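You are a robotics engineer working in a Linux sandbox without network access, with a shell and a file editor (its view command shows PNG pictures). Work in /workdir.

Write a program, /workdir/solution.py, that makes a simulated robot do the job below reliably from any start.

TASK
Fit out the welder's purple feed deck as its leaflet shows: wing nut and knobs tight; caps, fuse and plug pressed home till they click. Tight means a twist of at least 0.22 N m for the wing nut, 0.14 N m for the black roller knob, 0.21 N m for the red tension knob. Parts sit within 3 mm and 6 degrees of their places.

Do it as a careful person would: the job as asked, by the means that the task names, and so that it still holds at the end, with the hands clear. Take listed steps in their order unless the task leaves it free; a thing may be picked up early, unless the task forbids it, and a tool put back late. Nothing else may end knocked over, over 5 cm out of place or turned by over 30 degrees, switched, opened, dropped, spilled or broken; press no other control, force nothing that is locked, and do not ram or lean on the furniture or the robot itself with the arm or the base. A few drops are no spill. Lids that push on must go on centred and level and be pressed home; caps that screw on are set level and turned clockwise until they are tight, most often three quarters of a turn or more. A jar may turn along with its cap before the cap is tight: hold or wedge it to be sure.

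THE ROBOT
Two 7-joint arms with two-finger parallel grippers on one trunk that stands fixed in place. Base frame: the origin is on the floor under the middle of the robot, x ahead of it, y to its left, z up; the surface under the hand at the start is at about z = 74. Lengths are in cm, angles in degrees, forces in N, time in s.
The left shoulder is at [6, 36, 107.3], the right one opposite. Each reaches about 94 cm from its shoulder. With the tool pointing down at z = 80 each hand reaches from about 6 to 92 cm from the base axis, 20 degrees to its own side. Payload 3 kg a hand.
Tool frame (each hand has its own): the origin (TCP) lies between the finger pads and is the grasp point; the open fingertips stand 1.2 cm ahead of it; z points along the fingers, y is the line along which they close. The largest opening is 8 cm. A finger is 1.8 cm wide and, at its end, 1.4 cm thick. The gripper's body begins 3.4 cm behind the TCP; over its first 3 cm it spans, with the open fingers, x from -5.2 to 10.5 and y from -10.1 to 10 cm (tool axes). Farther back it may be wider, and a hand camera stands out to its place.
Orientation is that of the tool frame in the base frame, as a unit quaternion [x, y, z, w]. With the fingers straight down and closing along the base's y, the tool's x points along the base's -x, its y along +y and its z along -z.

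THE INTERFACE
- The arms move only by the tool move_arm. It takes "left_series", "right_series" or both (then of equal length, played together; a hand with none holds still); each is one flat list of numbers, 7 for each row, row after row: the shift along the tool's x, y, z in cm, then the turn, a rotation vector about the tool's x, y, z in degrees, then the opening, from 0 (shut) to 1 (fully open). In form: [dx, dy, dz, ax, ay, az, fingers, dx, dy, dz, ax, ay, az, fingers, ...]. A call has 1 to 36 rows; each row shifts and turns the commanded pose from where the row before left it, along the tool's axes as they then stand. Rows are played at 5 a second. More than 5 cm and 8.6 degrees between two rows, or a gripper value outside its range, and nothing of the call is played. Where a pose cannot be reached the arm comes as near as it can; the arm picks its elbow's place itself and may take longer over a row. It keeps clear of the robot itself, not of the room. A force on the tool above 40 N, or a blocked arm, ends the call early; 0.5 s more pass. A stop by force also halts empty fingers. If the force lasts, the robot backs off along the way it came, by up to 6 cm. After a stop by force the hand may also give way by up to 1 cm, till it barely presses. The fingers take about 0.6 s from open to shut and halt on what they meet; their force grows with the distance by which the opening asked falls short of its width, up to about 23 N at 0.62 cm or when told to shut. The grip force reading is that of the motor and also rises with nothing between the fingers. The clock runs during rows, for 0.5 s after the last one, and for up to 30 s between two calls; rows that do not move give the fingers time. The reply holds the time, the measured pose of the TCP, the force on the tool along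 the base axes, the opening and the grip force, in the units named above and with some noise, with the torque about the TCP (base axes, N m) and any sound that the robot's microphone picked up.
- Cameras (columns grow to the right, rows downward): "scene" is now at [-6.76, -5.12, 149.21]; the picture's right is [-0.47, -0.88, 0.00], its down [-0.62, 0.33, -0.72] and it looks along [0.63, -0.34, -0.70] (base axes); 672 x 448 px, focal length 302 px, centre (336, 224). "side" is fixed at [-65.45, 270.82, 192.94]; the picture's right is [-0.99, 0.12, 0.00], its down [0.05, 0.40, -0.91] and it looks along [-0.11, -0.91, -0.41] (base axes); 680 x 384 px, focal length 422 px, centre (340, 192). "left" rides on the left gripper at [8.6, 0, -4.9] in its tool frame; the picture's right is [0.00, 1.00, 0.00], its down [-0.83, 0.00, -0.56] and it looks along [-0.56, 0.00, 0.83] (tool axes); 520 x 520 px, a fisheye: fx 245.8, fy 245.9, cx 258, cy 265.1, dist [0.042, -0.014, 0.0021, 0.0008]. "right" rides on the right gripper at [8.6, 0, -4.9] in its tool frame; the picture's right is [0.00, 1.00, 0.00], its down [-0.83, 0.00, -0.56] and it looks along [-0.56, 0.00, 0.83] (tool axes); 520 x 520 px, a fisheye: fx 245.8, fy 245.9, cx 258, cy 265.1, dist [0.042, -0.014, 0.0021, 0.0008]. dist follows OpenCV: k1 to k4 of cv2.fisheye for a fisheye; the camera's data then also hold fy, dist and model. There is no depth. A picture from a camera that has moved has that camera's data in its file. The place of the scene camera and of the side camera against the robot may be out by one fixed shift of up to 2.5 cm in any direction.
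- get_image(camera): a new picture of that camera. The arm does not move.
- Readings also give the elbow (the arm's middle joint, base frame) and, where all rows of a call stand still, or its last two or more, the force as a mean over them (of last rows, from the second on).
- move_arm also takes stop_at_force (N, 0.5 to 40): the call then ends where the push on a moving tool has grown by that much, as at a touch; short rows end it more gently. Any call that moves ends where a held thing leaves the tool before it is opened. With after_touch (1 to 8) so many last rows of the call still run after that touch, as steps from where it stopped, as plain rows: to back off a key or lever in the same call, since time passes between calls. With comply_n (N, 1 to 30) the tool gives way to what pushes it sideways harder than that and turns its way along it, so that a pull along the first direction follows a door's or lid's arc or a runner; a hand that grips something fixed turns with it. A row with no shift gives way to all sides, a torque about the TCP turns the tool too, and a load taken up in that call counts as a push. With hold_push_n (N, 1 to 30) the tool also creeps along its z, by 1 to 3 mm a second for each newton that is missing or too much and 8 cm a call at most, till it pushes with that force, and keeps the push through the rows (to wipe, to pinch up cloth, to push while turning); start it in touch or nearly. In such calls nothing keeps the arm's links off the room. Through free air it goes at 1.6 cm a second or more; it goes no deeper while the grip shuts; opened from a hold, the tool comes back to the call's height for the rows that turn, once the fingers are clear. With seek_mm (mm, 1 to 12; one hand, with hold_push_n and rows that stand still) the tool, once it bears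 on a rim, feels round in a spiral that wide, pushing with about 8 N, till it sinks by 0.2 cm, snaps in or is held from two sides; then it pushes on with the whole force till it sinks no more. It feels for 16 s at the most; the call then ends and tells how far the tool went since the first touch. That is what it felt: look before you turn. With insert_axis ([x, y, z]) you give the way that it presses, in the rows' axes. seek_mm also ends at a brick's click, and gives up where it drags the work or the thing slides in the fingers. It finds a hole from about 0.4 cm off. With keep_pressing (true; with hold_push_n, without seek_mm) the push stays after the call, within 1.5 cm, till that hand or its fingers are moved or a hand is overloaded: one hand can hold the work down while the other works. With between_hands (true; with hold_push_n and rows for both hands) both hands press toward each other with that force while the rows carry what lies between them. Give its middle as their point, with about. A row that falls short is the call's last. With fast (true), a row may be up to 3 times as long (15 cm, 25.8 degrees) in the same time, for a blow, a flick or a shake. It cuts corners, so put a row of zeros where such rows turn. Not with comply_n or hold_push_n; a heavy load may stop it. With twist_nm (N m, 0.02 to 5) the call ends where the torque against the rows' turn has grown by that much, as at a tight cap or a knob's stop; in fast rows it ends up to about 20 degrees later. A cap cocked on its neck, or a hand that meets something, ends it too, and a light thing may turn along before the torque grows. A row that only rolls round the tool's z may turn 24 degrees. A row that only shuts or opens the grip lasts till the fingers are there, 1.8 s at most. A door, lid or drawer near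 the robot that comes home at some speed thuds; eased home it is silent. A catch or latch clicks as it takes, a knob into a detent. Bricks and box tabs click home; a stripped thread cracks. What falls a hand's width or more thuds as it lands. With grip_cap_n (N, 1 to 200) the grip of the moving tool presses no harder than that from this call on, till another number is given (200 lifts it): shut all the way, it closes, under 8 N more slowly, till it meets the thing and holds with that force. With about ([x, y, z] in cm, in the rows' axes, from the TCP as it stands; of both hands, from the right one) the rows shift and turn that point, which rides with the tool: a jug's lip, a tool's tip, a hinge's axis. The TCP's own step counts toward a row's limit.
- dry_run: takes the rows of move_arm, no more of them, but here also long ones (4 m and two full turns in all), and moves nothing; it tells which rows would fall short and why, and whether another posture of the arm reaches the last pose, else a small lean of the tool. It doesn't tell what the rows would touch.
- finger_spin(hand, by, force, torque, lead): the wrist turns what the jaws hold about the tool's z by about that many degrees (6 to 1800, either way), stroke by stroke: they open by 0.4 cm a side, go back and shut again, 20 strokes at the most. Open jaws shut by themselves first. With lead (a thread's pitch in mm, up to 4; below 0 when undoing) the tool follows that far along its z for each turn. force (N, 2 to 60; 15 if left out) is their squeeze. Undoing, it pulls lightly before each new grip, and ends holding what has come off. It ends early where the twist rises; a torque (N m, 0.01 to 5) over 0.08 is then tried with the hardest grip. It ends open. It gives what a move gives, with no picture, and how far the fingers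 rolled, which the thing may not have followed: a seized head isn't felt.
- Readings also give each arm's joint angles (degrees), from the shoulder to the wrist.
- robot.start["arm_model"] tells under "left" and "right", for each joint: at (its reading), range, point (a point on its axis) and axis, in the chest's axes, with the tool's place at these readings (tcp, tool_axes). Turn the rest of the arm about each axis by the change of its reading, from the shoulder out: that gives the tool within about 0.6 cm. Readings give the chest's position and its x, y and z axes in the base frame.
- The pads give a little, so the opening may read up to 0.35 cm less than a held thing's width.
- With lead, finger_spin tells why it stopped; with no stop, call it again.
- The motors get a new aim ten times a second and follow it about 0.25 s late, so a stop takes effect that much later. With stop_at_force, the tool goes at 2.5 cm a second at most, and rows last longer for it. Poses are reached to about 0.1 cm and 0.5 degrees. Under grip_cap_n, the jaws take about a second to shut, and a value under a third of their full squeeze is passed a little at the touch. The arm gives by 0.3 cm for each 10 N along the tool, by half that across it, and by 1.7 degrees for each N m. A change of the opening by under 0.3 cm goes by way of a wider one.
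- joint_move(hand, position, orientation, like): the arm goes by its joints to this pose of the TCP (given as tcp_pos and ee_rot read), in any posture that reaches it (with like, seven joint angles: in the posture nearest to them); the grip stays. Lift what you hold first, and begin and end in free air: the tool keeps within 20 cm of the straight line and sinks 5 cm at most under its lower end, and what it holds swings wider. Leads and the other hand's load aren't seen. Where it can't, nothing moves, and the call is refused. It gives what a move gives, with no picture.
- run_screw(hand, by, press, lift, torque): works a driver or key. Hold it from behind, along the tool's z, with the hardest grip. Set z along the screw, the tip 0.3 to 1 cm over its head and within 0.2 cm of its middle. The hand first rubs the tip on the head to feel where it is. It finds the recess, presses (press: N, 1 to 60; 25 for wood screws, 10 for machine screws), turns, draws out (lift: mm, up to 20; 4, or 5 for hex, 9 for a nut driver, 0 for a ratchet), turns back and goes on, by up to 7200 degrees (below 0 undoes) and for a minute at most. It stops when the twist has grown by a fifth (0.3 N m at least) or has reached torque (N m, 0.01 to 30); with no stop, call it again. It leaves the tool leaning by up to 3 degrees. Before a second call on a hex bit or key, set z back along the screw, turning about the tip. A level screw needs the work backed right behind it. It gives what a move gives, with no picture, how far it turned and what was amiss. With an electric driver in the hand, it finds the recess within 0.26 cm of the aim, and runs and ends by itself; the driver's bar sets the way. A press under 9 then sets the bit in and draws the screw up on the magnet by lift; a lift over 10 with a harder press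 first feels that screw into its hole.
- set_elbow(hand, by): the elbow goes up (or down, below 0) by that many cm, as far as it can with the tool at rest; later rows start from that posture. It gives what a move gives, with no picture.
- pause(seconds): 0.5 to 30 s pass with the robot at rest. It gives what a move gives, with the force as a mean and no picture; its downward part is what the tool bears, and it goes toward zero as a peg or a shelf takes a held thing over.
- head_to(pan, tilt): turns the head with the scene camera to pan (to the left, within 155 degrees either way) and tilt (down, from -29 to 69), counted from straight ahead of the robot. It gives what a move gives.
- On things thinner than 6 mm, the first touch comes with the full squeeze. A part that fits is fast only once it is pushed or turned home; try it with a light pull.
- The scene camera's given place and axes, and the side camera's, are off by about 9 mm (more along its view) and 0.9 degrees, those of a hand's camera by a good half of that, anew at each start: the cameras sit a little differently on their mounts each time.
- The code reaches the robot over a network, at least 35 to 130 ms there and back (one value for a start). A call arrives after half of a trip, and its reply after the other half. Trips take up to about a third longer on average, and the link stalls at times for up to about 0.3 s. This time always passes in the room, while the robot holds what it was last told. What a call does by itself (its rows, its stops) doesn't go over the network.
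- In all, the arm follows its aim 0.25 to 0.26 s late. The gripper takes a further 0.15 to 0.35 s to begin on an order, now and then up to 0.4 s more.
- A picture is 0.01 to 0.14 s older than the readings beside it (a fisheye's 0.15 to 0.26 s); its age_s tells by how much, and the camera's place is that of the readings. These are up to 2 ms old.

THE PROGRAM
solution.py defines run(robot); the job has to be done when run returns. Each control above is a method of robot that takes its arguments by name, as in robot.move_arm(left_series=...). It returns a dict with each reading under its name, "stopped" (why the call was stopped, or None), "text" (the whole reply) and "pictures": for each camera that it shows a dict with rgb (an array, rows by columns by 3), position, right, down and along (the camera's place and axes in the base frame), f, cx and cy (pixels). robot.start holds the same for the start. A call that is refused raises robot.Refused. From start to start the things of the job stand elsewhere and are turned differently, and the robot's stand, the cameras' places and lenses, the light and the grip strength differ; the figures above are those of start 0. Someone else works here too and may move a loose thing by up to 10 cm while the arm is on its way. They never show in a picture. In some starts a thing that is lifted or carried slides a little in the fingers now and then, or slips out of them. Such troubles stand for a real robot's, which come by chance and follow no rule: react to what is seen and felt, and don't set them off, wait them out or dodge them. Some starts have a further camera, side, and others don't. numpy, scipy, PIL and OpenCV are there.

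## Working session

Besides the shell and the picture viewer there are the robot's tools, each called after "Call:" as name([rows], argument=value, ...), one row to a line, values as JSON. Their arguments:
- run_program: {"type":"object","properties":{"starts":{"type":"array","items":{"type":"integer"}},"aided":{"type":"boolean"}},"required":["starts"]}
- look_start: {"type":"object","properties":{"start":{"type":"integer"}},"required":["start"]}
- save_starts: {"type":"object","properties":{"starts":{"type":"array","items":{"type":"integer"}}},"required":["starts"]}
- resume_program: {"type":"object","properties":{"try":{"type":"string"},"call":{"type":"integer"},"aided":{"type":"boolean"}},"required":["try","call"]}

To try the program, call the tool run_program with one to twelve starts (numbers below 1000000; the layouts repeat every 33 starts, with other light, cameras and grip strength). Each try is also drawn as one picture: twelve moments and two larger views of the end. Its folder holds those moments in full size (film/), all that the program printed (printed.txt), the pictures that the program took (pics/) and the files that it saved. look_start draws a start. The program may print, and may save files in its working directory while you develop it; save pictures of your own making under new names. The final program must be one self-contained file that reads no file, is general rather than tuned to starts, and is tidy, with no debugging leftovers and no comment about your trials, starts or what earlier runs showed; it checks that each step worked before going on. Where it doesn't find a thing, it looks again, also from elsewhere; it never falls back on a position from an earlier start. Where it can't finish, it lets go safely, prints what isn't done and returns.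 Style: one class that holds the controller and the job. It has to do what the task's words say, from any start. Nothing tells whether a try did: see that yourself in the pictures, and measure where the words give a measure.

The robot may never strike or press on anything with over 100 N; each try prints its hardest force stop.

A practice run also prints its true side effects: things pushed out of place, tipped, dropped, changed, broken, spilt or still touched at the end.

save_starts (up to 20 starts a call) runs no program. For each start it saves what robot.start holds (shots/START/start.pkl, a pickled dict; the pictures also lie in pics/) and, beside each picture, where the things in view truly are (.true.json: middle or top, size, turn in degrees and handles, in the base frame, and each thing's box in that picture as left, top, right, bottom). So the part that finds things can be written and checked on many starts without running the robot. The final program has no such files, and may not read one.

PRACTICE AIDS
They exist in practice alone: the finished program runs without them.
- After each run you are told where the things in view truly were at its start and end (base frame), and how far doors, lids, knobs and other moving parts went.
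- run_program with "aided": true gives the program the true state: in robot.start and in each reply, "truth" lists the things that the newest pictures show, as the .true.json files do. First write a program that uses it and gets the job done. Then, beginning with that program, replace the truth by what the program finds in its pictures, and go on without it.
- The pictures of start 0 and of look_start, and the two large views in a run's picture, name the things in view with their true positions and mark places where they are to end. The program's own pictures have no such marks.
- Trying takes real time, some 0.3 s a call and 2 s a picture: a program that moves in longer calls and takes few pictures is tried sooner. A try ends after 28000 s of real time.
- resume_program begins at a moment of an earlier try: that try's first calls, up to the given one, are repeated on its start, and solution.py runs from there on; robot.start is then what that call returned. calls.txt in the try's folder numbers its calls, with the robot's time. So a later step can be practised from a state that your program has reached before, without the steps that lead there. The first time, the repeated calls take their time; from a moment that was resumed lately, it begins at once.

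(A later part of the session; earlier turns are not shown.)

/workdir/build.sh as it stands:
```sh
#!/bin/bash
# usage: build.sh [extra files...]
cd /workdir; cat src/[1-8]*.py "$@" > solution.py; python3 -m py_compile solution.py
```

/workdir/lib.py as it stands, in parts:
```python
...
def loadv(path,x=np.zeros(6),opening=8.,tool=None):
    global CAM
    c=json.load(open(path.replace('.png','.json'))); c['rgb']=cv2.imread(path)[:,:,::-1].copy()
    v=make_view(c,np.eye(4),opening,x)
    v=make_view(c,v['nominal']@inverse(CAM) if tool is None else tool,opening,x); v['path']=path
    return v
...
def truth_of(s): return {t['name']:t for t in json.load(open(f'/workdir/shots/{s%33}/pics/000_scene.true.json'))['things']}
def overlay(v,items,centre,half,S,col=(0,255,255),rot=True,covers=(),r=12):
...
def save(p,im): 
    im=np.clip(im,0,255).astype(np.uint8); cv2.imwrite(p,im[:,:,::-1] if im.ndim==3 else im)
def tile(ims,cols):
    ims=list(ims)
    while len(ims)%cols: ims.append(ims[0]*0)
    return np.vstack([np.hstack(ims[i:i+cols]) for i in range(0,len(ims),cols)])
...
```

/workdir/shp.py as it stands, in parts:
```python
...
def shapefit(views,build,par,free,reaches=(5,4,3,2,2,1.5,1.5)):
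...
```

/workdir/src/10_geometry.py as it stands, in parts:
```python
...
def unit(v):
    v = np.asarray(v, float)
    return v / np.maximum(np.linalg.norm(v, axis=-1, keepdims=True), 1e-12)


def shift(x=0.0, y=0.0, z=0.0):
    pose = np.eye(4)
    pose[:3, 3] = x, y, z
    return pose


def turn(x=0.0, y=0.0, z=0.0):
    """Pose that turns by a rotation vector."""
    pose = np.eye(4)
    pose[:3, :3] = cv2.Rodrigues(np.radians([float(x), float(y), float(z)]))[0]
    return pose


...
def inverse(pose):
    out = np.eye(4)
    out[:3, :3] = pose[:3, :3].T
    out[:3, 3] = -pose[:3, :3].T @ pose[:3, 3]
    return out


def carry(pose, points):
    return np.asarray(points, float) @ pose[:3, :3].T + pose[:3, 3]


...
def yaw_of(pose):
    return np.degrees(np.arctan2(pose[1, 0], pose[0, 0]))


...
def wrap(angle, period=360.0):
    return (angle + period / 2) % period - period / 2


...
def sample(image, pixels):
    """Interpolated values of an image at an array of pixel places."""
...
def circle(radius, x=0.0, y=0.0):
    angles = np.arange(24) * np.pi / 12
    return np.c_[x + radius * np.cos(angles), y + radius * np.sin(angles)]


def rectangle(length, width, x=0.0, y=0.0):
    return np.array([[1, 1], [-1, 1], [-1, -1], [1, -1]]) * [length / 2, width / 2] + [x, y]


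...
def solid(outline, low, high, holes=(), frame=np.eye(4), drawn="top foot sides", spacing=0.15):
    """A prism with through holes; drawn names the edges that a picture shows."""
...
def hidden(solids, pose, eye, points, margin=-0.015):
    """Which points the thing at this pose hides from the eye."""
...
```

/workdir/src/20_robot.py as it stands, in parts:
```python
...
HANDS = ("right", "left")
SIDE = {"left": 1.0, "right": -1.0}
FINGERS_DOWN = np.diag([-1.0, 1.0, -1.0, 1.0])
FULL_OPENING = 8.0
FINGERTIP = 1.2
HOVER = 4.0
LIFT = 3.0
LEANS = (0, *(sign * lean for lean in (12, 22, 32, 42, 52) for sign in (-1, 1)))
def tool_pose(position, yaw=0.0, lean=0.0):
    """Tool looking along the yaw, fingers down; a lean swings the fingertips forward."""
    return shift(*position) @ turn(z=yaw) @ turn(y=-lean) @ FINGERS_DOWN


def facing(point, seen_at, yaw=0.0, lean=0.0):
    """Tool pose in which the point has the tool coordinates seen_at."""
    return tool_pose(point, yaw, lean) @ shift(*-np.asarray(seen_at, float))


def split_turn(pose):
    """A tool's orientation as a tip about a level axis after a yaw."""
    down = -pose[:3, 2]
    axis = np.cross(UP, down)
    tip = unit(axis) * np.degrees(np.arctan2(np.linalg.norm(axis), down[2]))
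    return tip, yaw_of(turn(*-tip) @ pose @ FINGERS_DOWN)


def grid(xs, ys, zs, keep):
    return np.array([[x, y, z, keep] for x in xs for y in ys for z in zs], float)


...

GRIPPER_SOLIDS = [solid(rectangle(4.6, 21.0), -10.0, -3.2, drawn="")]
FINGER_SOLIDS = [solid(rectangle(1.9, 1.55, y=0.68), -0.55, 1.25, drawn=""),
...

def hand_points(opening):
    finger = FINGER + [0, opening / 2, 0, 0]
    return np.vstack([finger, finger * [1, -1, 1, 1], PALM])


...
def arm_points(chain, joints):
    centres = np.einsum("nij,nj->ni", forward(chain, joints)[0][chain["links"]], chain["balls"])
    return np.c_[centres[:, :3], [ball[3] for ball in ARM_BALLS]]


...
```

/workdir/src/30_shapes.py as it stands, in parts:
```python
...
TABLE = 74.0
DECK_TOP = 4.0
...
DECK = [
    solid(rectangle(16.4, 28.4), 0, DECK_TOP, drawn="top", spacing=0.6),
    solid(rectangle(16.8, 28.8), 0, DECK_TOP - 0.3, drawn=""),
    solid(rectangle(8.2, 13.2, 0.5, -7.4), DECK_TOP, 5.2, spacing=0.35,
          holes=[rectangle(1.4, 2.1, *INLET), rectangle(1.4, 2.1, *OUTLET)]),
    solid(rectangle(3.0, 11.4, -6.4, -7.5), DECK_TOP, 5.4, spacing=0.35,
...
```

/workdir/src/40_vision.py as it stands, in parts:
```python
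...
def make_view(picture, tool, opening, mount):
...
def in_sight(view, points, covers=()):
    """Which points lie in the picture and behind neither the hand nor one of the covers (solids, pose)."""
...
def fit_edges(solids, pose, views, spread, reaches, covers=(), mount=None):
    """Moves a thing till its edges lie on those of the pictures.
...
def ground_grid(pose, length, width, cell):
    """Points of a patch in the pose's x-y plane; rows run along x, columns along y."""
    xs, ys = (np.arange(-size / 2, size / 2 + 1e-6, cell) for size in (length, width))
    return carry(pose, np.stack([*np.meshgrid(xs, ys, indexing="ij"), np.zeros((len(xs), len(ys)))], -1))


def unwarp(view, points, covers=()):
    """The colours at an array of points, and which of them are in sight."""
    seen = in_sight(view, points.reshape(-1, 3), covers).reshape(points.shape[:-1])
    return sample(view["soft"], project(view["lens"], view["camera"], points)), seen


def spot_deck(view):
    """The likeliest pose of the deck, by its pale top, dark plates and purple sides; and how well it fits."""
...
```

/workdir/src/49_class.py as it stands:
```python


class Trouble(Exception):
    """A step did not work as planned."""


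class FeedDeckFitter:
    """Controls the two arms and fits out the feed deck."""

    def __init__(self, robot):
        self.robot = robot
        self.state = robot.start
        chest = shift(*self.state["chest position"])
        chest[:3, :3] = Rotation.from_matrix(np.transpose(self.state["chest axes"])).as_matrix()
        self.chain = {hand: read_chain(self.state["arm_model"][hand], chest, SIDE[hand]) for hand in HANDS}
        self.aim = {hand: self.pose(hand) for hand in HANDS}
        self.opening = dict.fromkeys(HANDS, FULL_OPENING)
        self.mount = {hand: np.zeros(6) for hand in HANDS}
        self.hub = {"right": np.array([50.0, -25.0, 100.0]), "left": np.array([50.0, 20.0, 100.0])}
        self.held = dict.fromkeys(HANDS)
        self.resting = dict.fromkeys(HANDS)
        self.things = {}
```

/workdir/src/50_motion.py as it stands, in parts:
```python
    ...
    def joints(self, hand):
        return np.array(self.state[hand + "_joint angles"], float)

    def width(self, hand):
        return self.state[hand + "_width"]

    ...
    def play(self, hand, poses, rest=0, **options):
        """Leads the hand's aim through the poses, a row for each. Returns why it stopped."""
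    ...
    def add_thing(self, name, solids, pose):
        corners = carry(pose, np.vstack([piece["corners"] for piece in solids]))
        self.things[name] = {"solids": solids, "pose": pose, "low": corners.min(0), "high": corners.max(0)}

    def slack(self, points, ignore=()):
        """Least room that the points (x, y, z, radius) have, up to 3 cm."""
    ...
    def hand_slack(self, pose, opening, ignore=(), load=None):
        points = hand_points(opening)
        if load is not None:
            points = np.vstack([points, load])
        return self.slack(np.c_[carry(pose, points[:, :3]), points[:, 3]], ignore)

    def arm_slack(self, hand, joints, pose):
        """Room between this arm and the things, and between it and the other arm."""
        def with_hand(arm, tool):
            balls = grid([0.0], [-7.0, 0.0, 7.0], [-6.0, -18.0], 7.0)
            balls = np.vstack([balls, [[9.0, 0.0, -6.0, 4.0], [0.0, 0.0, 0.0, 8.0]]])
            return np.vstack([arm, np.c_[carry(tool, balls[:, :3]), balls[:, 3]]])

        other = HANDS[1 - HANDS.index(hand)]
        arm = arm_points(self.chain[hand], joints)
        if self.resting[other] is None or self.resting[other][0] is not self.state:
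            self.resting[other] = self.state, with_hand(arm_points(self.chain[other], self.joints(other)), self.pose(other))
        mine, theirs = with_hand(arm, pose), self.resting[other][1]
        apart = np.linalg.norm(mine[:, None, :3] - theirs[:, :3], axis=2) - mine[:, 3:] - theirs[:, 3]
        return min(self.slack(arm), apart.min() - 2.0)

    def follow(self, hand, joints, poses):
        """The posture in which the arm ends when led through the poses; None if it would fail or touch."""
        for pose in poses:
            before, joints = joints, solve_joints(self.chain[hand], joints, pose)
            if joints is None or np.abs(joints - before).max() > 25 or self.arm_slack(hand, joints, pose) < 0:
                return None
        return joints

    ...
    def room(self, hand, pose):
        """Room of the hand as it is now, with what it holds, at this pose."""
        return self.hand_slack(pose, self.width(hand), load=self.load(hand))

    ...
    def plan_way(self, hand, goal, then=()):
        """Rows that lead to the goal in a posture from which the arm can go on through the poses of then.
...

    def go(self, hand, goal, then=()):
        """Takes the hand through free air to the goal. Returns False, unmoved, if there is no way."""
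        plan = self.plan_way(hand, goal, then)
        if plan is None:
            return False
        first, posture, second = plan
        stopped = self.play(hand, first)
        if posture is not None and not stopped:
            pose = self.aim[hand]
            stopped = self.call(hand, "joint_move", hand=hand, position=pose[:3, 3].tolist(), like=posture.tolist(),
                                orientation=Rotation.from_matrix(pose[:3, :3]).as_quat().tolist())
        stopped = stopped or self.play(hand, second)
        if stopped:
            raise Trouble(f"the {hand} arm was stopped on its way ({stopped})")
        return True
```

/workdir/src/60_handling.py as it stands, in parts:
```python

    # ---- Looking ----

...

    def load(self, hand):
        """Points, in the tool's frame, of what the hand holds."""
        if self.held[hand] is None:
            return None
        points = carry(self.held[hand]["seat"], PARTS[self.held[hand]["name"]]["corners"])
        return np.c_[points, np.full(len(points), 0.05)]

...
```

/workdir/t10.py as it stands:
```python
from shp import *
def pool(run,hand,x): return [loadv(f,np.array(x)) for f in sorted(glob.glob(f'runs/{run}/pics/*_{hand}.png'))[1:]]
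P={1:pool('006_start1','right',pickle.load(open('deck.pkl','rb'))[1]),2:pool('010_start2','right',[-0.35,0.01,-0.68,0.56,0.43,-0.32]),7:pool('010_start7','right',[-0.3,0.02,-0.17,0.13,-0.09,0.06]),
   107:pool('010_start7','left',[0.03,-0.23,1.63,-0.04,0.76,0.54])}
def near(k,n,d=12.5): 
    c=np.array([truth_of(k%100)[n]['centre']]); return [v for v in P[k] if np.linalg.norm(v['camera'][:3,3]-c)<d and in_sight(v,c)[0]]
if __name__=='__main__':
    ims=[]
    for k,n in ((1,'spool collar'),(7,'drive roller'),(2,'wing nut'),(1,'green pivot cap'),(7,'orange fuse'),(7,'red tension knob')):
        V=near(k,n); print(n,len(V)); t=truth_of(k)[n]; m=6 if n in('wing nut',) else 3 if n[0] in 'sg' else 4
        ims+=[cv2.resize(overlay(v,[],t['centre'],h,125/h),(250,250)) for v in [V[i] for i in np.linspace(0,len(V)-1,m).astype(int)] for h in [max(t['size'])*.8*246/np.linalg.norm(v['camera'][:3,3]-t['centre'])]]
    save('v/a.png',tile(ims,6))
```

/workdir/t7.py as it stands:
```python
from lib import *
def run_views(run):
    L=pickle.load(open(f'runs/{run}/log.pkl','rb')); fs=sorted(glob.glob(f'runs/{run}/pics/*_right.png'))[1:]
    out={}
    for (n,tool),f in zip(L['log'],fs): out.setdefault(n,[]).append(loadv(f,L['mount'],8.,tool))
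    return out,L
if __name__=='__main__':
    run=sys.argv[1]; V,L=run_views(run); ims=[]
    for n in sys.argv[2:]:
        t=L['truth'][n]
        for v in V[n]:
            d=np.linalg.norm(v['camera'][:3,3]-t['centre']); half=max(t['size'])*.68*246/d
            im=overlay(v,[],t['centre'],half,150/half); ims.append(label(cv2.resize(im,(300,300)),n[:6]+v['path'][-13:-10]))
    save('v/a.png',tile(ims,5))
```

View /workdir/v/a.png

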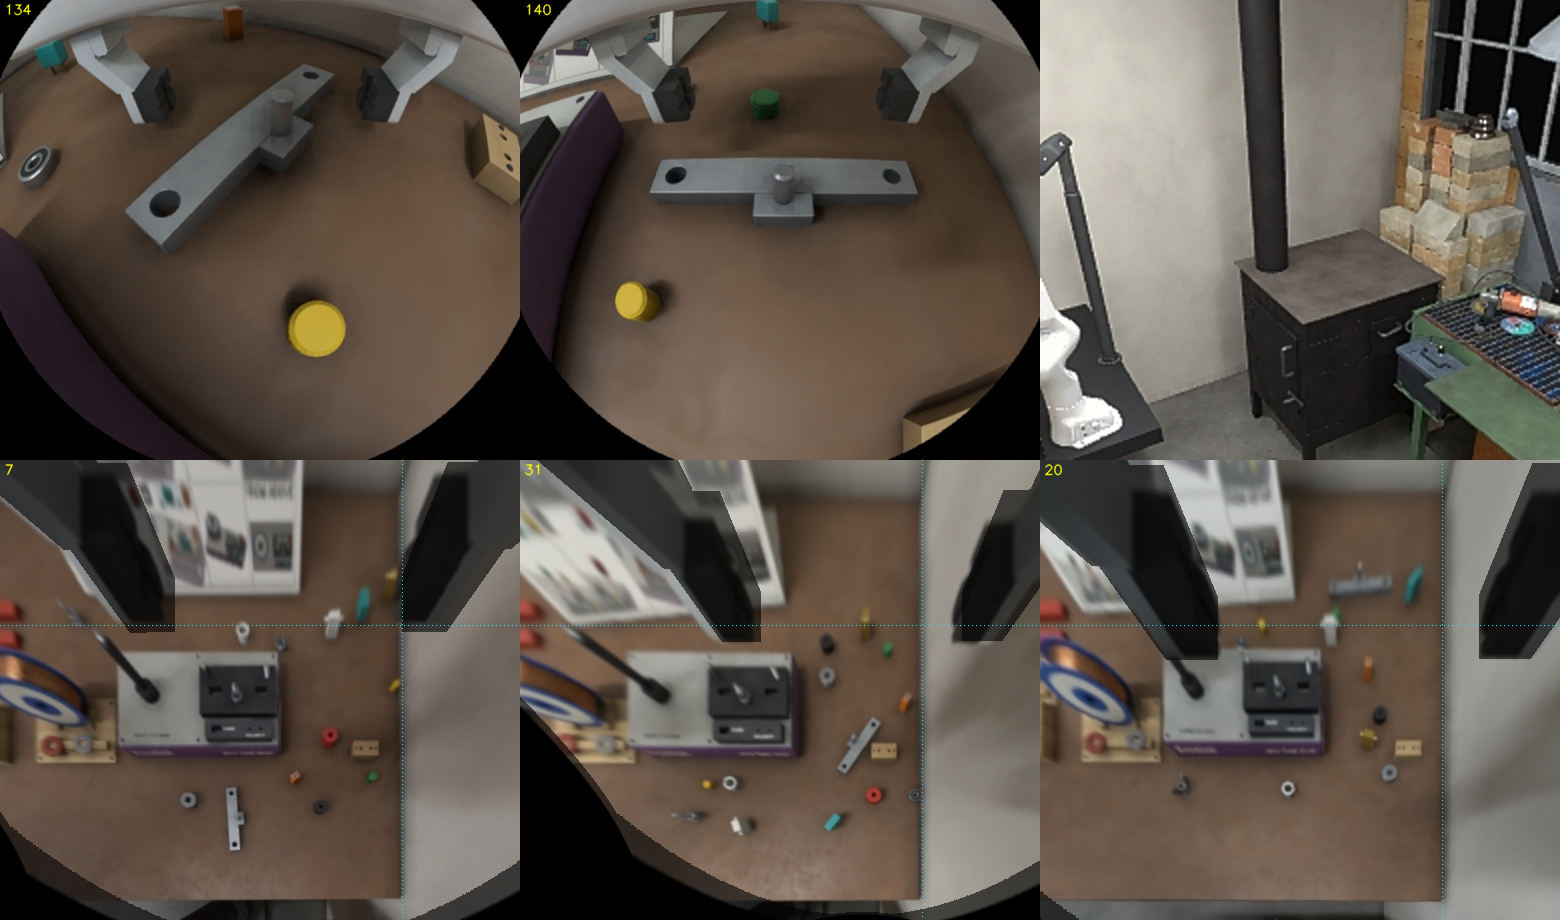

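```bash
cd /workdir && python3 -c "
from lib import *
from t10 import P
ims=[]
v=loadv('runs/010_start2/pics/000_right.png',np.array([-0.35,0.01,-0.68,0.56,0.43,-0.32])); print(v['camera'][:3,3])
im,seen=unwarp(v,ground_grid(shift(30,-60,0),50,50,.1)); im=np.ascontiguousarray(im[::-1,::-1][:500,:500]*1.5).clip(0,255).astype(np.uint8); im[::6,::50]=(0,255,255); ims.append(im)
# back wall plane x=const, seen from several places
best=sorted(P[2],key=lambda v:-in_sight(v,np.array([[125,-60,80.],[125,-60,90],[125,-60,76]])).sum())[:6]
print([(v['path'][-13:],v['camera'][:3,3]) for v in best])
for v in (v,best[0]):
    im,seen=unwarp(v,ground_grid(shift(120.5,-60,84)@turn(y=-90),25,25,.05)); im=np.ascontiguousarray(im[::-1,::-1][:500,:500]*1.3).clip(0,255).astype(np.uint8); im[::6,10::20]=(0,255,255); im[::2,250]=(255,0,0); ims.append(im)
save('v/a.png',tile(ims,3))"
```

```text
[ 33.575 -33.721 107.897]
[('020_right.png', array([ 57.977, -21.214,  91.722])), ('005_right.png', array([ 67.115, -21.58 ,  98.527])), ('009_right.png', array([ 70.83 , -37.554,  92.454])), ('012_right.png', array([ 81.65 , -30.589,  95.188])), ('016_right.png', array([ 69.796, -12.434,  92.596])), ('023_right.png', array([ 66.544, -28.188,  90.548]))]
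```

View /workdir/v/a.png

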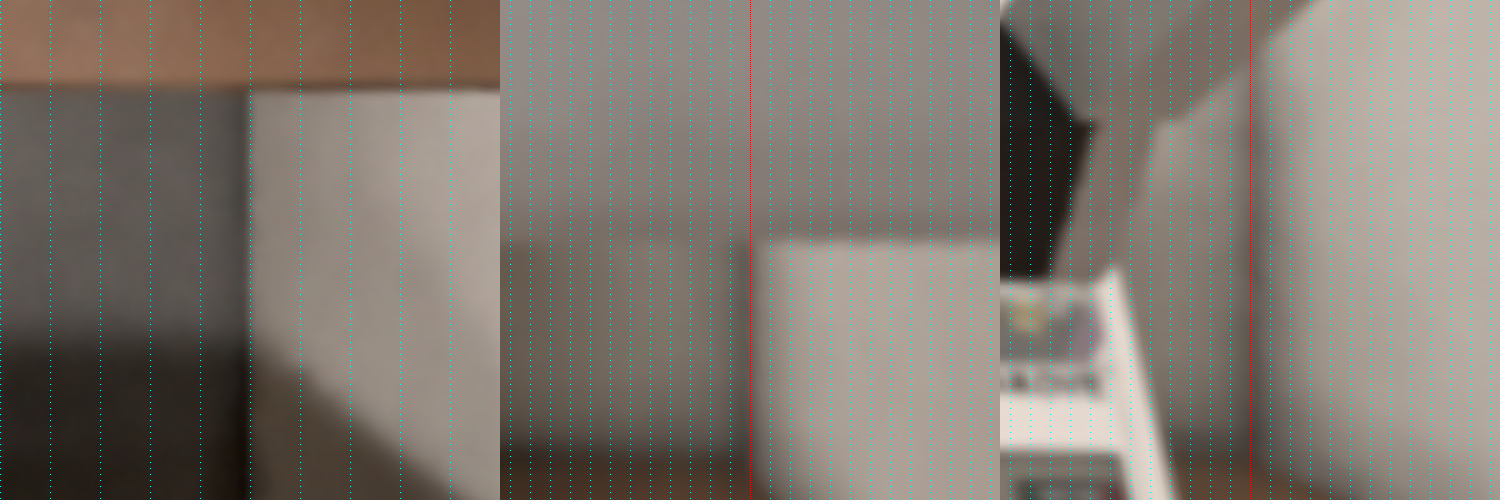

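```bash
cd /workdir && cat > t13.py <<'EOF'
from shp import *
V3,L3=run_views('009_start3'); V=V3['deck']+[loadv('runs/009_start3/pics/000_right.png',L3['mount'])]+V3['pressure arm']
b=lambda g:[solid(rectangle(g.h,g.w,g.h/2),-.4,0,frame=shift(z=g.z)@turn(y=-g.a),drawn='top',spacing=.7)]
sol,pose=shapefit(V,b,dict(X=88.1,Y=-23.4,Z=74,yaw=-1,h=32,w=42,a=55,z=.3),['X','Y','yaw','h','w','a','z'],(12,8,5,4,3,2,2))
ims=[overlay(v,[(sol,pose)],[95,-30,84],140,1.8) for v in (V[0],V[4],V[7])]
V0,L0=run_views('009_start0'); V=V0['pressure arm']+V0['deck']+V0['outlet guide']+V0['black roller knob']
b=lambda g:[solid(rectangle(g.l,g.w),0,g.h,[circle(g.r,0,k*g.p) for k in(-1,0,1)])]
V=[v for v in V if in_sight(v,np.array([[57.2,-62.5,75.]]))[0]]
sol,pose=shapefit(V,b,dict(X=57.2,Y=-62.5,Z=74,yaw=0,l=2.4,w=5,h=1.6,r=.25,p=1.5),['X','Y','yaw','l','w','h','r','p'],(12,8,5,4,3,2,2))
V.sort(key=lambda v:np.linalg.norm(v['camera'][:3,3]-pose[:3,3]))
ims+=[overlay(v,[(sol,pose)],pose[:3,3],84,3) for v in (V[0],V[2])]
ims.append(overlay(V0['pressure arm'][4],[],[92,-48,78],63,4))
save('v/a.png',tile(ims,3))
EOF
rm v/a.png; python3 t13.py
```

```text
n 550 / 565 res [0.21  0.467 0.765] {'X': 87.54, 'Y': -23.18, 'yaw': -1.42, 'h': 32.26, 'w': 42.22, 'a': 57.3, 'z': 0.6}
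n 2299 / 2614 res [0.265 0.549 0.912] {'X': 57.25, 'Y': -62.0, 'yaw': 0.13, 'l': 2.79, 'w': 4.77, 'h': 1.51, 'r': 0.26, 'p': 0.95}
```

View /workdir/v/a.png

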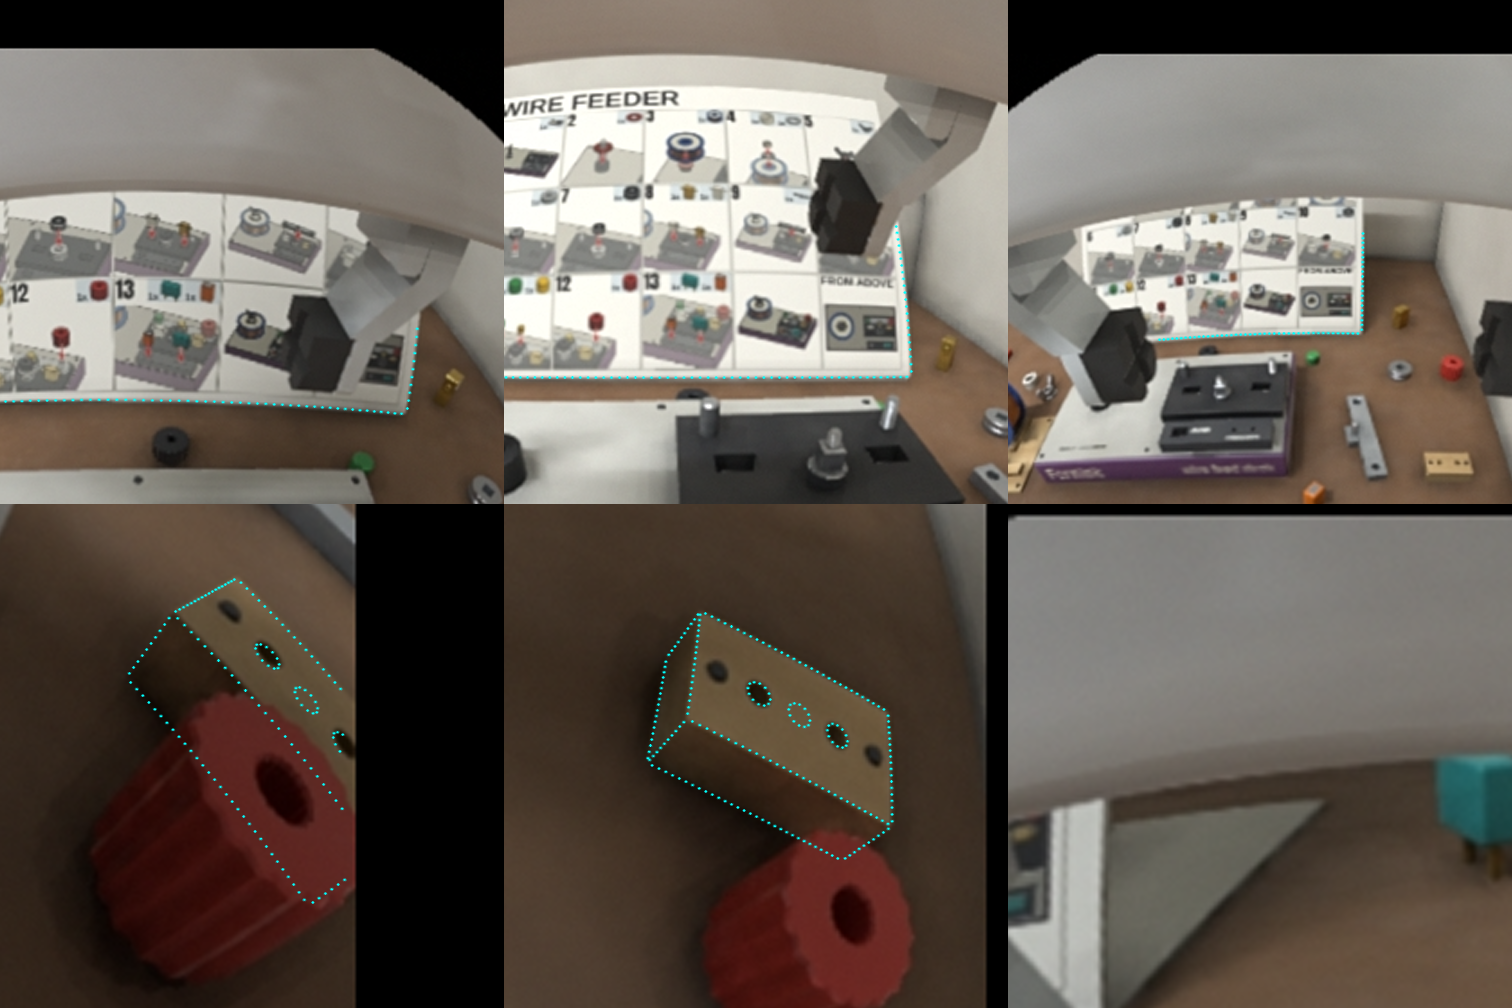

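```bash
cd /workdir && cat >> src/30_shapes.py <<'EOF'

LEAFLET = [solid(rectangle(32.2, 42.2, 16.1), -0.4, 0, frame=shift(z=0.5) @ turn(y=-57), drawn="top", spacing=1.0),
           solid([[0, 0], [20, 0], [17.5, 27]], -21.1, 21.1, frame=turn(x=90), drawn="")]
HOLDER = [solid(rectangle(2.8, 4.8), 0, 1.5, [circle(0.26, 0, y) for y in (-0.95, 0.95)])]
EOF
cat >> src/40_vision.py <<'EOF'


def log_colours(colours):
    """Brightness and two measures of hue that do not change with it."""
    logs = np.log(np.asarray(colours, np.float32) + 4)
    return np.stack([logs.mean(-1), logs[..., 0] - logs[..., 1], logs[..., 1] - logs[..., 2]], -1)


def balance(views, deck):
    """The hue of the deck's pale top and of the table round it, as this camera shows them."""
    hues = []
    for patch in (ground_grid(deck @ shift(0, 6, DECK_TOP), 14, 12, 1.0), ground_grid(deck @ shift(-17, -8), 14, 44, 1.0)):
        found = [unwarp(view, patch, [(DECK[4:6], deck)]) for view in views]
        hues.append(np.median(log_colours(np.vstack([colours[seen] for colours, seen in found])), 0)[1:])
    return hues


def brownness(view, points, covers=()):
    """How much the picture looks like the table at these points (1; grey is 0), NaN out of sight."""
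    colours, seen = unwarp(view, points, covers)
    white, brown = view["balance"]
    share = (log_colours(colours)[..., 1:] - white) @ (brown - white) / np.sum((brown - white) ** 2)
    return np.where(seen, np.clip(share, 0, 1), np.nan)


def known_mean(values, axis, least=1):
    """Mean of the values that are not NaN; NaN where fewer than least are."""
    count = np.sum(~np.isnan(values), axis)
    return np.where(count >= least, np.nansum(values, axis) / np.maximum(count, 1), np.nan)


def table_edge(views, start, breadth):
    """How far along the x of the start pose the table ends; None if it is not seen to."""
    cell, length = 0.2, 60.0
    points = ground_grid(start @ shift(length / 2), length, breadth, cell)[:, ::5]
    brown = known_mean(np.array([brownness(view, points) for view in views]), 0)
    profile = known_mean(brown, 1, least=4)
    reach = int(2.0 / cell)
    drop = known_mean(np.array([profile[reach - k:len(profile) - reach - k] - profile[reach + k:len(profile) - reach + k]
                                for k in range(1, reach + 1)]), 0, least=reach)
    if not (drop > 0.3).any():
        return None
    return (np.nanargmax(drop) + reach) * cell


def spot_leaflets(views, deck):
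    """Poses of the leaflets behind the deck, by the outline that their pale sheets have against the table."""
    across = np.linspace(-20, 20, 21)
    board = LEAFLET[0]["frame"]
    inner = [[0.8, y, 0] for y in across] + [[x, y, 0] for x in (1.5, 3, 4.5, 6, 7.5) for y in (-20.2, 20.2)]
    outer = [[-1.2, y, 0] for y in across] + [[x, y, 0] for x in (0, 1, 2, 3, 4) for y in (-22.6, 22.6)]
    points = np.vstack([carry(board, inner), outer])
    cell = 1.0
    places = ground_grid(deck @ shift(24, 30), 24, 120, cell)
    maps = {}
    best = np.full(places.shape[:2], -1.0), np.zeros(places.shape[:2])
    for height in set(np.round(points[:, 2])):
        field = ground_grid(deck @ shift(24, 30, height), 44, 170, 0.5)
        maps[height] = known_mean(np.array([brownness(view, field, [(DECK[1:3], deck)]) for view in views]), 0).astype(np.float32)
    local = carry(inverse(deck), places)
    for yaw in range(-14, 15, 2):
        offsets = carry(turn(z=yaw), points)
        brown = np.array([sample(maps[round(z)], np.stack([local[..., 1] + y + 55, local[..., 0] + x - 2], -1) * 2)
                          for x, y, z in offsets])
        contrast = np.nan_to_num(brown[len(inner):] - brown[:len(inner)], nan=0.25)
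        score = (contrast[:len(across)].mean(0) + contrast[len(across):].mean(0)) / 2
        best = np.maximum(score, best[0]), np.where(score > best[0], yaw, best[1])
    found = []
    for _ in range(2):
        row, column = np.unravel_index(best[0].argmax(), best[0].shape)
        found.append((deck @ shift(*local[row, column]) @ turn(z=best[1][row, column]), best[0][row, column]))
        best[0][:, max(0, column - 40):column + 40] = -1
    return found
EOF
cat > src/55_looking.py <<'EOF'

    # ---- Looking ----

    def look(self, hand):
        self.play(hand, [], rest=1)
        return self.see(hand, self.robot.get_image(camera=hand)["pictures"][hand])

    def see(self, hand, picture):
        view = make_view(picture, self.pose(hand), self.width(hand), self.mount[hand])
        view["balance"] = self.balance[hand]
        self.trace(hand, view)
        return view

    def covers(self, point, but=(), reach=25.0):
        """The things near a point, which may hide it."""
        return [(thing["solids"], thing["pose"]) for name, thing in self.things.items()
                if name not in (*but, "table", "right wall", "back wall") and
                np.linalg.norm(np.clip(point, thing["low"], thing["high"]) - point) < reach]

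    def look_at(self, hand, point, distance, but=(), yaw=0.0, steep=90.0, unlike=()):
        """A picture of a point, as nearly as may be with that yaw and that steep; None if the hand finds
        no place for one. It keeps away from the places of the pictures in unlike."""
        seen_at = CAMERA + distance * unit([-0.2, 0, 1])
        covers, options = self.covers(point, but), []
        for turned, lean in itertools.product(range(0, 360, 30), range(-48, 49, 12)):
            tool = facing(point, seen_at, yaw + turned, lean)
            eye = carry(tool, CAMERA)
            toward = unit(eye - point)
            cost = abs(np.degrees(np.arcsin(toward[2])) - steep) + abs(wrap(turned)) / 6 + sum(
                100 * max(0.0, 0.6 - np.linalg.norm(toward - unit(view["camera"][:3, 3] - point))) for view in unlike)
            options.append((cost, tool, eye))
        for _, tool, eye in sorted(options, key=lambda option: option[0])[:70]:
            if self.room(hand, tool) > 1.5 and not any(hidden(*cover, eye, point[None])[0] for cover in covers) \
                    and self.go(hand, tool):
                return self.look(hand)
        return None
EOF
python3 - <<'EOF'
s=open('/workdir/src/60_handling.py').read()
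a=s.index('    # ---- Looking'); b=s.index('    def load(')
s='\n'+s[b:]
open('/workdir/src/60_handling.py','w').write(s)
s=open('/workdir/src/20_robot.py').read()
s=s.replace("HOVER = 4.0\n","CAMERA = np.array([8.6, 0.0, -4.9])\nHOVER = 4.0\n")
open('/workdir/src/20_robot.py','w').write(s)
s=open('/workdir/src/49_class.py').read()
s+="        self.balance = dict.fromkeys(HANDS)\n"
open('/workdir/src/49_class.py','w').write(s)
EOF
cat > t14.py <<'EOF'
from lib import *
for s in range(33):
    V=[loadv(f'shots/{s}/pics/000_{h}.png') for h in HANDS]; deck=shift(*(np.array(truth_of(s)['blue wire spool']['centre'][:2])+[.4,-25.5]),74)
    for v in V: v['balance']=balance([v],deck)
    t=time.time()
    e=[table_edge(V,deck@turn(z=-90)@shift(20,-5),50),table_edge(V,deck@shift(15,-32),8),table_edge(V,deck@turn(z=180)@shift(12,0),40)]
    L=spot_leaflets(V,deck)
    print(s,np.round(V[0]['balance'][1]-V[0]['balance'][0],2),[x and round(x+k,1) for x,k in zip(e,(20,15,12))],[(list(np.round(p[:2,3]-deck[:2,3]).astype(int).tolist()),round(yaw_of(p)),round(float(c),2)) for p,c in L],round(time.time()-t,1))
EOF
python3 t14.py
```

```text
0 [0.21 0.15] [np.float64(39.0), np.float64(44.6), np.float64(37.6)] [([19, 6], -6, 0.85), ([23, 72], 0, 0.77)] 0.5
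1 [0.22 0.17] [np.float64(38.6), np.float64(43.8), np.float64(37.8)] [([22, 2], 0, 0.86), ([23, 73], 0, 0.76)] 0.5
2 [0.24 0.19] [np.float64(38.2), np.float64(46.2), np.float64(36.6)] [([21, -2], -2, 0.8), ([25, 80], -8, 0.55)] 0.5
3 [0.23 0.18] [np.float64(38.2), np.float64(44.8), np.float64(37.2)] [([18, -2], -4, 0.86), ([23, 72], -2, 0.64)] 0.5
4 [0.23 0.17] [np.float64(38.8), None, np.float64(37.8)] [([21, -4], -2, 0.83), ([24, 73], 2, 0.78)] 0.5
5 [0.22 0.16] [np.float64(38.8), np.float64(43.4), np.float64(38.4)] [([21, 7], -2, 0.81), ([24, 73], -2, 0.75)] 0.5
6 [0.22 0.16] [np.float64(38.2), np.float64(44.6), np.float64(37.8)] [([23, 1], 2, 0.92), ([24, 73], -2, 0.77)] 0.5
7 [0.22 0.15] [np.float64(37.8), np.float64(44.8), np.float64(37.4)] [([24, 74], 0, 0.79), ([24, 3], -6, 0.77)] 0.5
8 [0.23 0.17] [np.float64(38.6), None, np.float64(36.2)] [([22, 0], 2, 0.82), ([24, 71], 0, 0.64)] 0.5
9 [0.23 0.17] [np.float64(38.4), np.float64(44.0), np.float64(37.0)] [([22, 14], 2, 0.62), ([25, 88], -10, 0.59)] 0.5
10 [0.22 0.16] [np.float64(38.2), np.float64(43.0), np.float64(37.6)] [([20, 6], 4, 0.84), ([24, 72], 0, 0.76)] 0.5
11 [0.21 0.13] [np.float64(38.4), np.float64(45.0), np.float64(37.0)] [([21, 11], -4, 0.83), ([24, 72], 2, 0.78)] 0.5
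12 [0.22 0.17] [np.float64(38.4), None, np.float64(37.2)] [([21, -6], 2, 0.83), ([24, 72], 0, 0.77)] 0.5
13 [0.2  0.14] [np.float64(38.2), np.float64(44.8), np.float64(36.8)] [([25, 73], 2, 0.78), ([20, 8], -4, 0.76)] 0.5
14 [0.22 0.16] [np.float64(38.8), np.float64(46.4), np.float64(36.6)] [([21, -1], 6, 0.73), ([24, 73], 0, 0.66)] 0.5
15 [0.21 0.14] [np.float64(38.4), np.float64(45.0), np.float64(37.4)] [([24, 67], 8, 0.67), ([22, 3], -4, 0.67)] 0.5
16 [0.24 0.19] [np.float64(39.0), np.float64(45.2), np.float64(37.0)] [([20, 1], 8, 0.86), ([23, 72], 2, 0.74)] 0.5
17 [0.22 0.16] [np.float64(38.4), np.float64(45.0), np.float64(38.4)] [([23, -2], 4, 0.72), ([23, 74], 2, 0.68)] 0.5
18 [0.22 0.16] [np.float64(38.2), np.float64(44.8), np.float64(37.4)] [([22, 3], 0, 0.77), ([24, 73], -2, 0.72)] 0.5
19 [0.21 0.15] [np.float64(38.2), None, np.float64(37.8)] [([18, -4], -2, 0.81), ([23, 73], -4, 0.67)] 0.5
20 [0.22 0.17] [np.float64(38.6), np.float64(45.6), np.float64(37.2)] [([22, 12], 6, 0.84), ([24, 72], 0, 0.76)] 0.5
21 [0.23 0.17] [np.float64(38.8), np.float64(43.8), np.float64(37.2)] [([22, 2], 6, 0.82), ([24, 72], 0, 0.74)] 0.5
22 [0.22 0.15] [np.float64(39.4), np.float64(23.6), np.float64(37.2)] [([19, -1], -6, 0.83), ([24, 72], 2, 0.78)] 0.5
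23 [0.23 0.18] [np.float64(39.0), np.float64(23.2), np.float64(37.4)] [([20, 2], 2, 0.85), ([25, 74], 2, 0.79)] 0.5
24 [0.22 0.16] [np.float64(38.8), None, np.float64(37.8)] [([24, 3], 0, 0.83), ([24, 73], 0, 0.78)] 0.5
25 [0.2  0.13] [np.float64(39.0), None, None] [([24, 73], 0, 0.78), ([22, -5], -4, 0.69)] 0.5
26 [0.19 0.13] [np.float64(38.6), np.float64(45.8), None] [([21, 4], 2, 0.76), ([24, 73], 2, 0.73)] 0.4
27 [0.22 0.16] [np.float64(39.0), np.float64(44.0), np.float64(37.2)] [([20, 5], -8, 0.79), ([24, 72], 0, 0.76)] 0.5
28 [0.2  0.13] [np.float64(38.6), np.float64(46.6), np.float64(37.2)] [([25, 73], 0, 0.77), ([22, -9], 0, 0.75)] 0.5
29 [0.23 0.18] [np.float64(38.6), None, np.float64(37.6)] [([19, -5], -8, 0.89), ([26, 74], 2, 0.59)] 0.5
30 [0.21 0.15] [np.float64(38.6), None, np.float64(36.4)] [([19, -5], 0, 0.83), ([24, 72], 0, 0.73)] 0.5
31 [0.2  0.14] [np.float64(37.8), np.float64(43.6), np.float64(37.6)] [([25, 74], 0, 0.79), ([20, 9], 6, 0.78)] 0.5
32 [0.23 0.17] [np.float64(37.2), np.float64(40.6), np.float64(36.8)] [([20, 6], 2, 0.75), ([23, 70], -2, 0.69)] 0.5
```

```bash
cd /workdir && python3 - <<'EOF'
s=open('src/55_looking.py').read()
s=s.replace("        self.trace(hand, view)\n","        self.note(view=view, hand=hand)\n")
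s=s.replace('("table", "right wall", "back wall")','("table", "wall")').replace('"table", "right wall", "back wall"','"table", "wall", "unseen"')
s+='''
    # ---- Getting to know the table ----

    def find_deck(self):
        """Places the deck roughly. Returns a first picture from each hand."""
        views = {hand: self.see(hand, self.robot.start["pictures"][hand]) for hand in HANDS}
        self.add_thing("table", [solid(rectangle(110, 300), -5, 0, drawn="")], shift(75, 0, TABLE))
        self.add_thing("unseen", [solid(rectangle(110, 300), 0, 17, drawn="")], shift(75, 0, TABLE))
        for position in (None, (45, 15, 112), (55, 25, 108), (38, 30, 112)):
            if position is not None:
                for hand in HANDS:
                    if self.go(hand, tool_pose(np.multiply(position, [1, SIDE[hand], 1]))):
                        views[hand] = self.look(hand)
            for view in views.values():
                deck, score = spot_deck(view)
                deck, share = fit_edges(DECK, deck, [view], [2, 2, 0.5, 0.5, 0.5, 5], (10, 6, 4, 3, 2, 2))
                self.note("deck", score, share)
                if score > 0.45 and share > 0.55:
                    self.add_thing("deck", DECK, shift(*deck[:2, 3], TABLE) @ turn(z=yaw_of(deck)))
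                    return views
        raise Trouble("the feed deck is not to be seen")

    def on_deck(self, *position):
        return self.things["deck"]["pose"] @ shift(*position)

    def map_room(self, views, margin):
        """Notes the wall at the table's right edge and the leaflets behind the deck."""
        deck = self.on_deck()
        start = deck @ turn(z=-90) @ shift(20, -5)
        edge = table_edge(views, start, 50)
        if edge is not None:
            self.add_thing("wall", [solid(rectangle(20, 300, 10), -TABLE, 150, drawn="")], start @ shift(edge + 0.4 - margin))
        for index, (pose, score) in enumerate(spot_leaflets(views, deck)):
            self.things.pop(f"leaflet {index}", None)
            if score > 0.45:
                if not margin:
                    pose = fit_edges(LEAFLET, pose, views, [1, 1, 0, 0, 0, 2], (6, 4, 3, 2), [(DECK, deck)])[0]
                self.add_thing(f"leaflet {index}", LEAFLET, pose @ shift(-margin))
            self.note("leaflet", pose[:2, 3] - deck[:2, 3], yaw_of(pose), score, "edge", edge)

    def calibrate(self, hand, views, shots):
        """Fits the camera's seat on the hand to pictures of the deck from several sides."""
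        spread = [1.5, 1.5, 0.05, 0, 0, 2] if hand == "right" else [0] * 6
        share = 0.0
        for shot in (None, *shots):
            if shot is not None:
                place, distance, yaw, steep = shot
                view = self.look_at(hand, self.on_deck(*place, 5.5)[:3, 3], distance, ("deck",), yaw, steep)
                if view is None:
                    continue
                views.append(view)
            reaches = (14, 10, 6, 4, 3, 2) if len(views) < 4 else (6, 4, 3, 2, 1.5)
            start = shift(*self.on_deck()[:2, 3], TABLE) @ turn(z=yaw_of(self.on_deck()))
            deck, share = fit_edges(DECK, start, views, spread, reaches, mount=self.mount[hand])
            if hand == "right":
                self.add_thing("deck", DECK, deck)
            self.note("mount", hand, self.mount[hand], deck[:3, 3], yaw_of(deck), share)
        if share < 0.55 or len(views) < 4:
            raise Trouble(f"the {hand} camera's pictures do not fit the deck")
        self.balance[hand] = balance(views, self.on_deck())
        for view in views:
            view["balance"] = self.balance[hand]

    def survey(self):
        """Calibrates both cameras and takes pictures of the whole work place."""
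        first = self.find_deck()
        for view in first.values():
            view["balance"] = balance([view], self.on_deck())
        self.map_room(list(first.values()), margin=2.0)
        self.add_thing("unseen", [solid(rectangle(110, 300), 0, 11, drawn="")], shift(75, 0, TABLE))
        self.hub = {hand: self.on_deck(-14, 16 + 20 * SIDE[hand], 25)[:3, 3] for hand in HANDS}
        views = []
        for hand, shots, spots in (
                ("left", [((0, 5), 26, -30, 55), ((0, 6), 20, -100, 55), ((0, 6), 20, 20, 50)],
                 [(-20, 24), (-4, 27), (15, 26)]),
                ("right", [((0, 0), 22, 0, 70), ((0, -4), 18, 70, 50), ((0, -4), 18, -70, 50), ((-1, -6), 14, 0, 80)],
                 [(-21, 0), (-20, -25), (2, -27), (23, -27), (15, -9), (15, 7)]))[::-1]:
            taken = [first[hand]]
            self.calibrate(hand, taken, shots)
            for spot in spots:
                taken.append(self.look_at(hand, self.on_deck(*spot, 0.5)[:3, 3], 23))
            views += [view for view in taken if view is not None]
        self.map_room(views, margin=0.0)
        return views
'''
open('src/55_looking.py','w').write(s)
s=open('src/50_motion.py').read()
a=s.index('    def arm_slack('); b=s.index('    def follow(')
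s=s[:a]+'''    def arm_slack(self, hand, joints, pose):
        """Room between this arm and the things, and between it and the other arm at its rest."""
        arm = arm_points(self.chain[hand], joints)
        mine, theirs = np.vstack([arm, placed(pose, HAND_BALLS)]), self.resting[OTHER[hand]]
        apart = np.linalg.norm(mine[:, None, :3] - theirs[:, :3], axis=2) - mine[:, 3:] - theirs[:, 3]
        return min(self.slack(arm), apart.min() - 2.0)

    def note_rest(self, hand):
        self.resting[hand] = np.vstack([arm_points(self.chain[hand], self.joints(hand)), placed(self.pose(hand), HAND_BALLS)])

'''+s[b:]
s=s.replace("return self.slack(np.c_[carry(pose, points[:, :3]), points[:, 3]], ignore)","return self.slack(placed(pose, points), ignore)")
s=s.replace('''    def go(self, hand, goal, then=()):
        """Takes the hand through free air to the goal. Returns False, unmoved, if there is no way."""
        plan = self.plan_way(hand, goal, then)
        if plan is None:
            return False
''','''    def go(self, hand, goal, then=()):
        """Takes the hand through free air to the goal. Returns False, unmoved, if there is no way."""
        self.park(OTHER[hand])
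        return self.travel(hand, goal, then)

    def park(self, hand):
        """Takes the hand out of the other one's way."""
        if hand not in self.parked:
            if not any(self.travel(hand, tool_pose(place, yaw)) for place in PARKING[hand] for yaw in (0, -60 * SIDE[hand])):
                raise Trouble(f"the {hand} arm finds no way to its rest")
            self.parked.add(hand)
            self.note_rest(hand)

    def travel(self, hand, goal, then=()):
        plan = self.plan_way(hand, goal, then)
        if plan is None:
            return False
        self.parked.discard(hand)
''')
open('src/50_motion.py','w').write(s)
s=open('src/20_robot.py').read()
s=s.replace('FINGERS_DOWN =','OTHER = {"left": "right", "right": "left"}\nPARKING = {"left": [(35, 42, 108), (42, 36, 108)], "right": [(35, -37, 112), (40, -30, 112)]}\nFINGERS_DOWN =',1)
s=s.replace('''GRIPPER_SOLIDS =''','''HAND_BALLS = np.vstack([grid([0.0], [-7.0, 0.0, 7.0], [-6.0, -18.0], 7.0), [[9.0, 0.0, -6.0, 4.0], [0.0, 0.0, 0.0, 8.0]]])

GRIPPER_SOLIDS =''')
s=s.replace('''def hand_points(''','''def placed(pose, points):
    return np.c_[carry(pose, points[:, :3]), points[:, 3]]


def hand_points(''')
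open('src/20_robot.py','w').write(s)
s=open('src/49_class.py').read()
s=s.replace("        self.resting = dict.fromkeys(HANDS)\n","")
s+='''        self.parked = set()
        self.resting = {}
        for hand in HANDS:
            self.note_rest(hand)
'''
open('src/49_class.py','w').write(s)
EOF
cat > exp/dev.py <<'EOF'

    def note(self, *words, view=None, hand=None):
        import pickle
        if not hasattr(self, "logfile"):
            self.logfile = open("log.txt", "w"); self.shots = []
            np.set_printoptions(precision=2, suppress=True, linewidth=200)
        if view is not None:
            self.shots.append(dict(hand=hand, tool=view["tool"], nominal=view["nominal"], opening=self.width(hand), time=self.state["time"], held=self.held[hand]))
            words = ("picture", len(self.shots) - 1, hand, view["tool"][:3, 3], "yaw", split_turn(view["tool"])[1], "tip", np.linalg.norm(split_turn(view["tool"])[0]))
        pickle.dump(dict(shots=self.shots, mount=self.mount, balance=self.balance, things={n: t["pose"] for n, t in self.things.items()}), open("log.pkl", "wb"))
        self.logfile.write(f"{self.state['time']:.1f} " + " ".join(f"{w:.2f}" if isinstance(w, (float, np.floating)) else str(w) for w in words) + "\n"); self.logfile.flush()
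EOF
cat > exp/survey.py <<'EOF'


def run(robot):
    j=FeedDeckFitter(robot); j.survey(); j.note('end')
EOF
./build.sh exp/dev.py exp/survey.py
```

```text
(no output)
```

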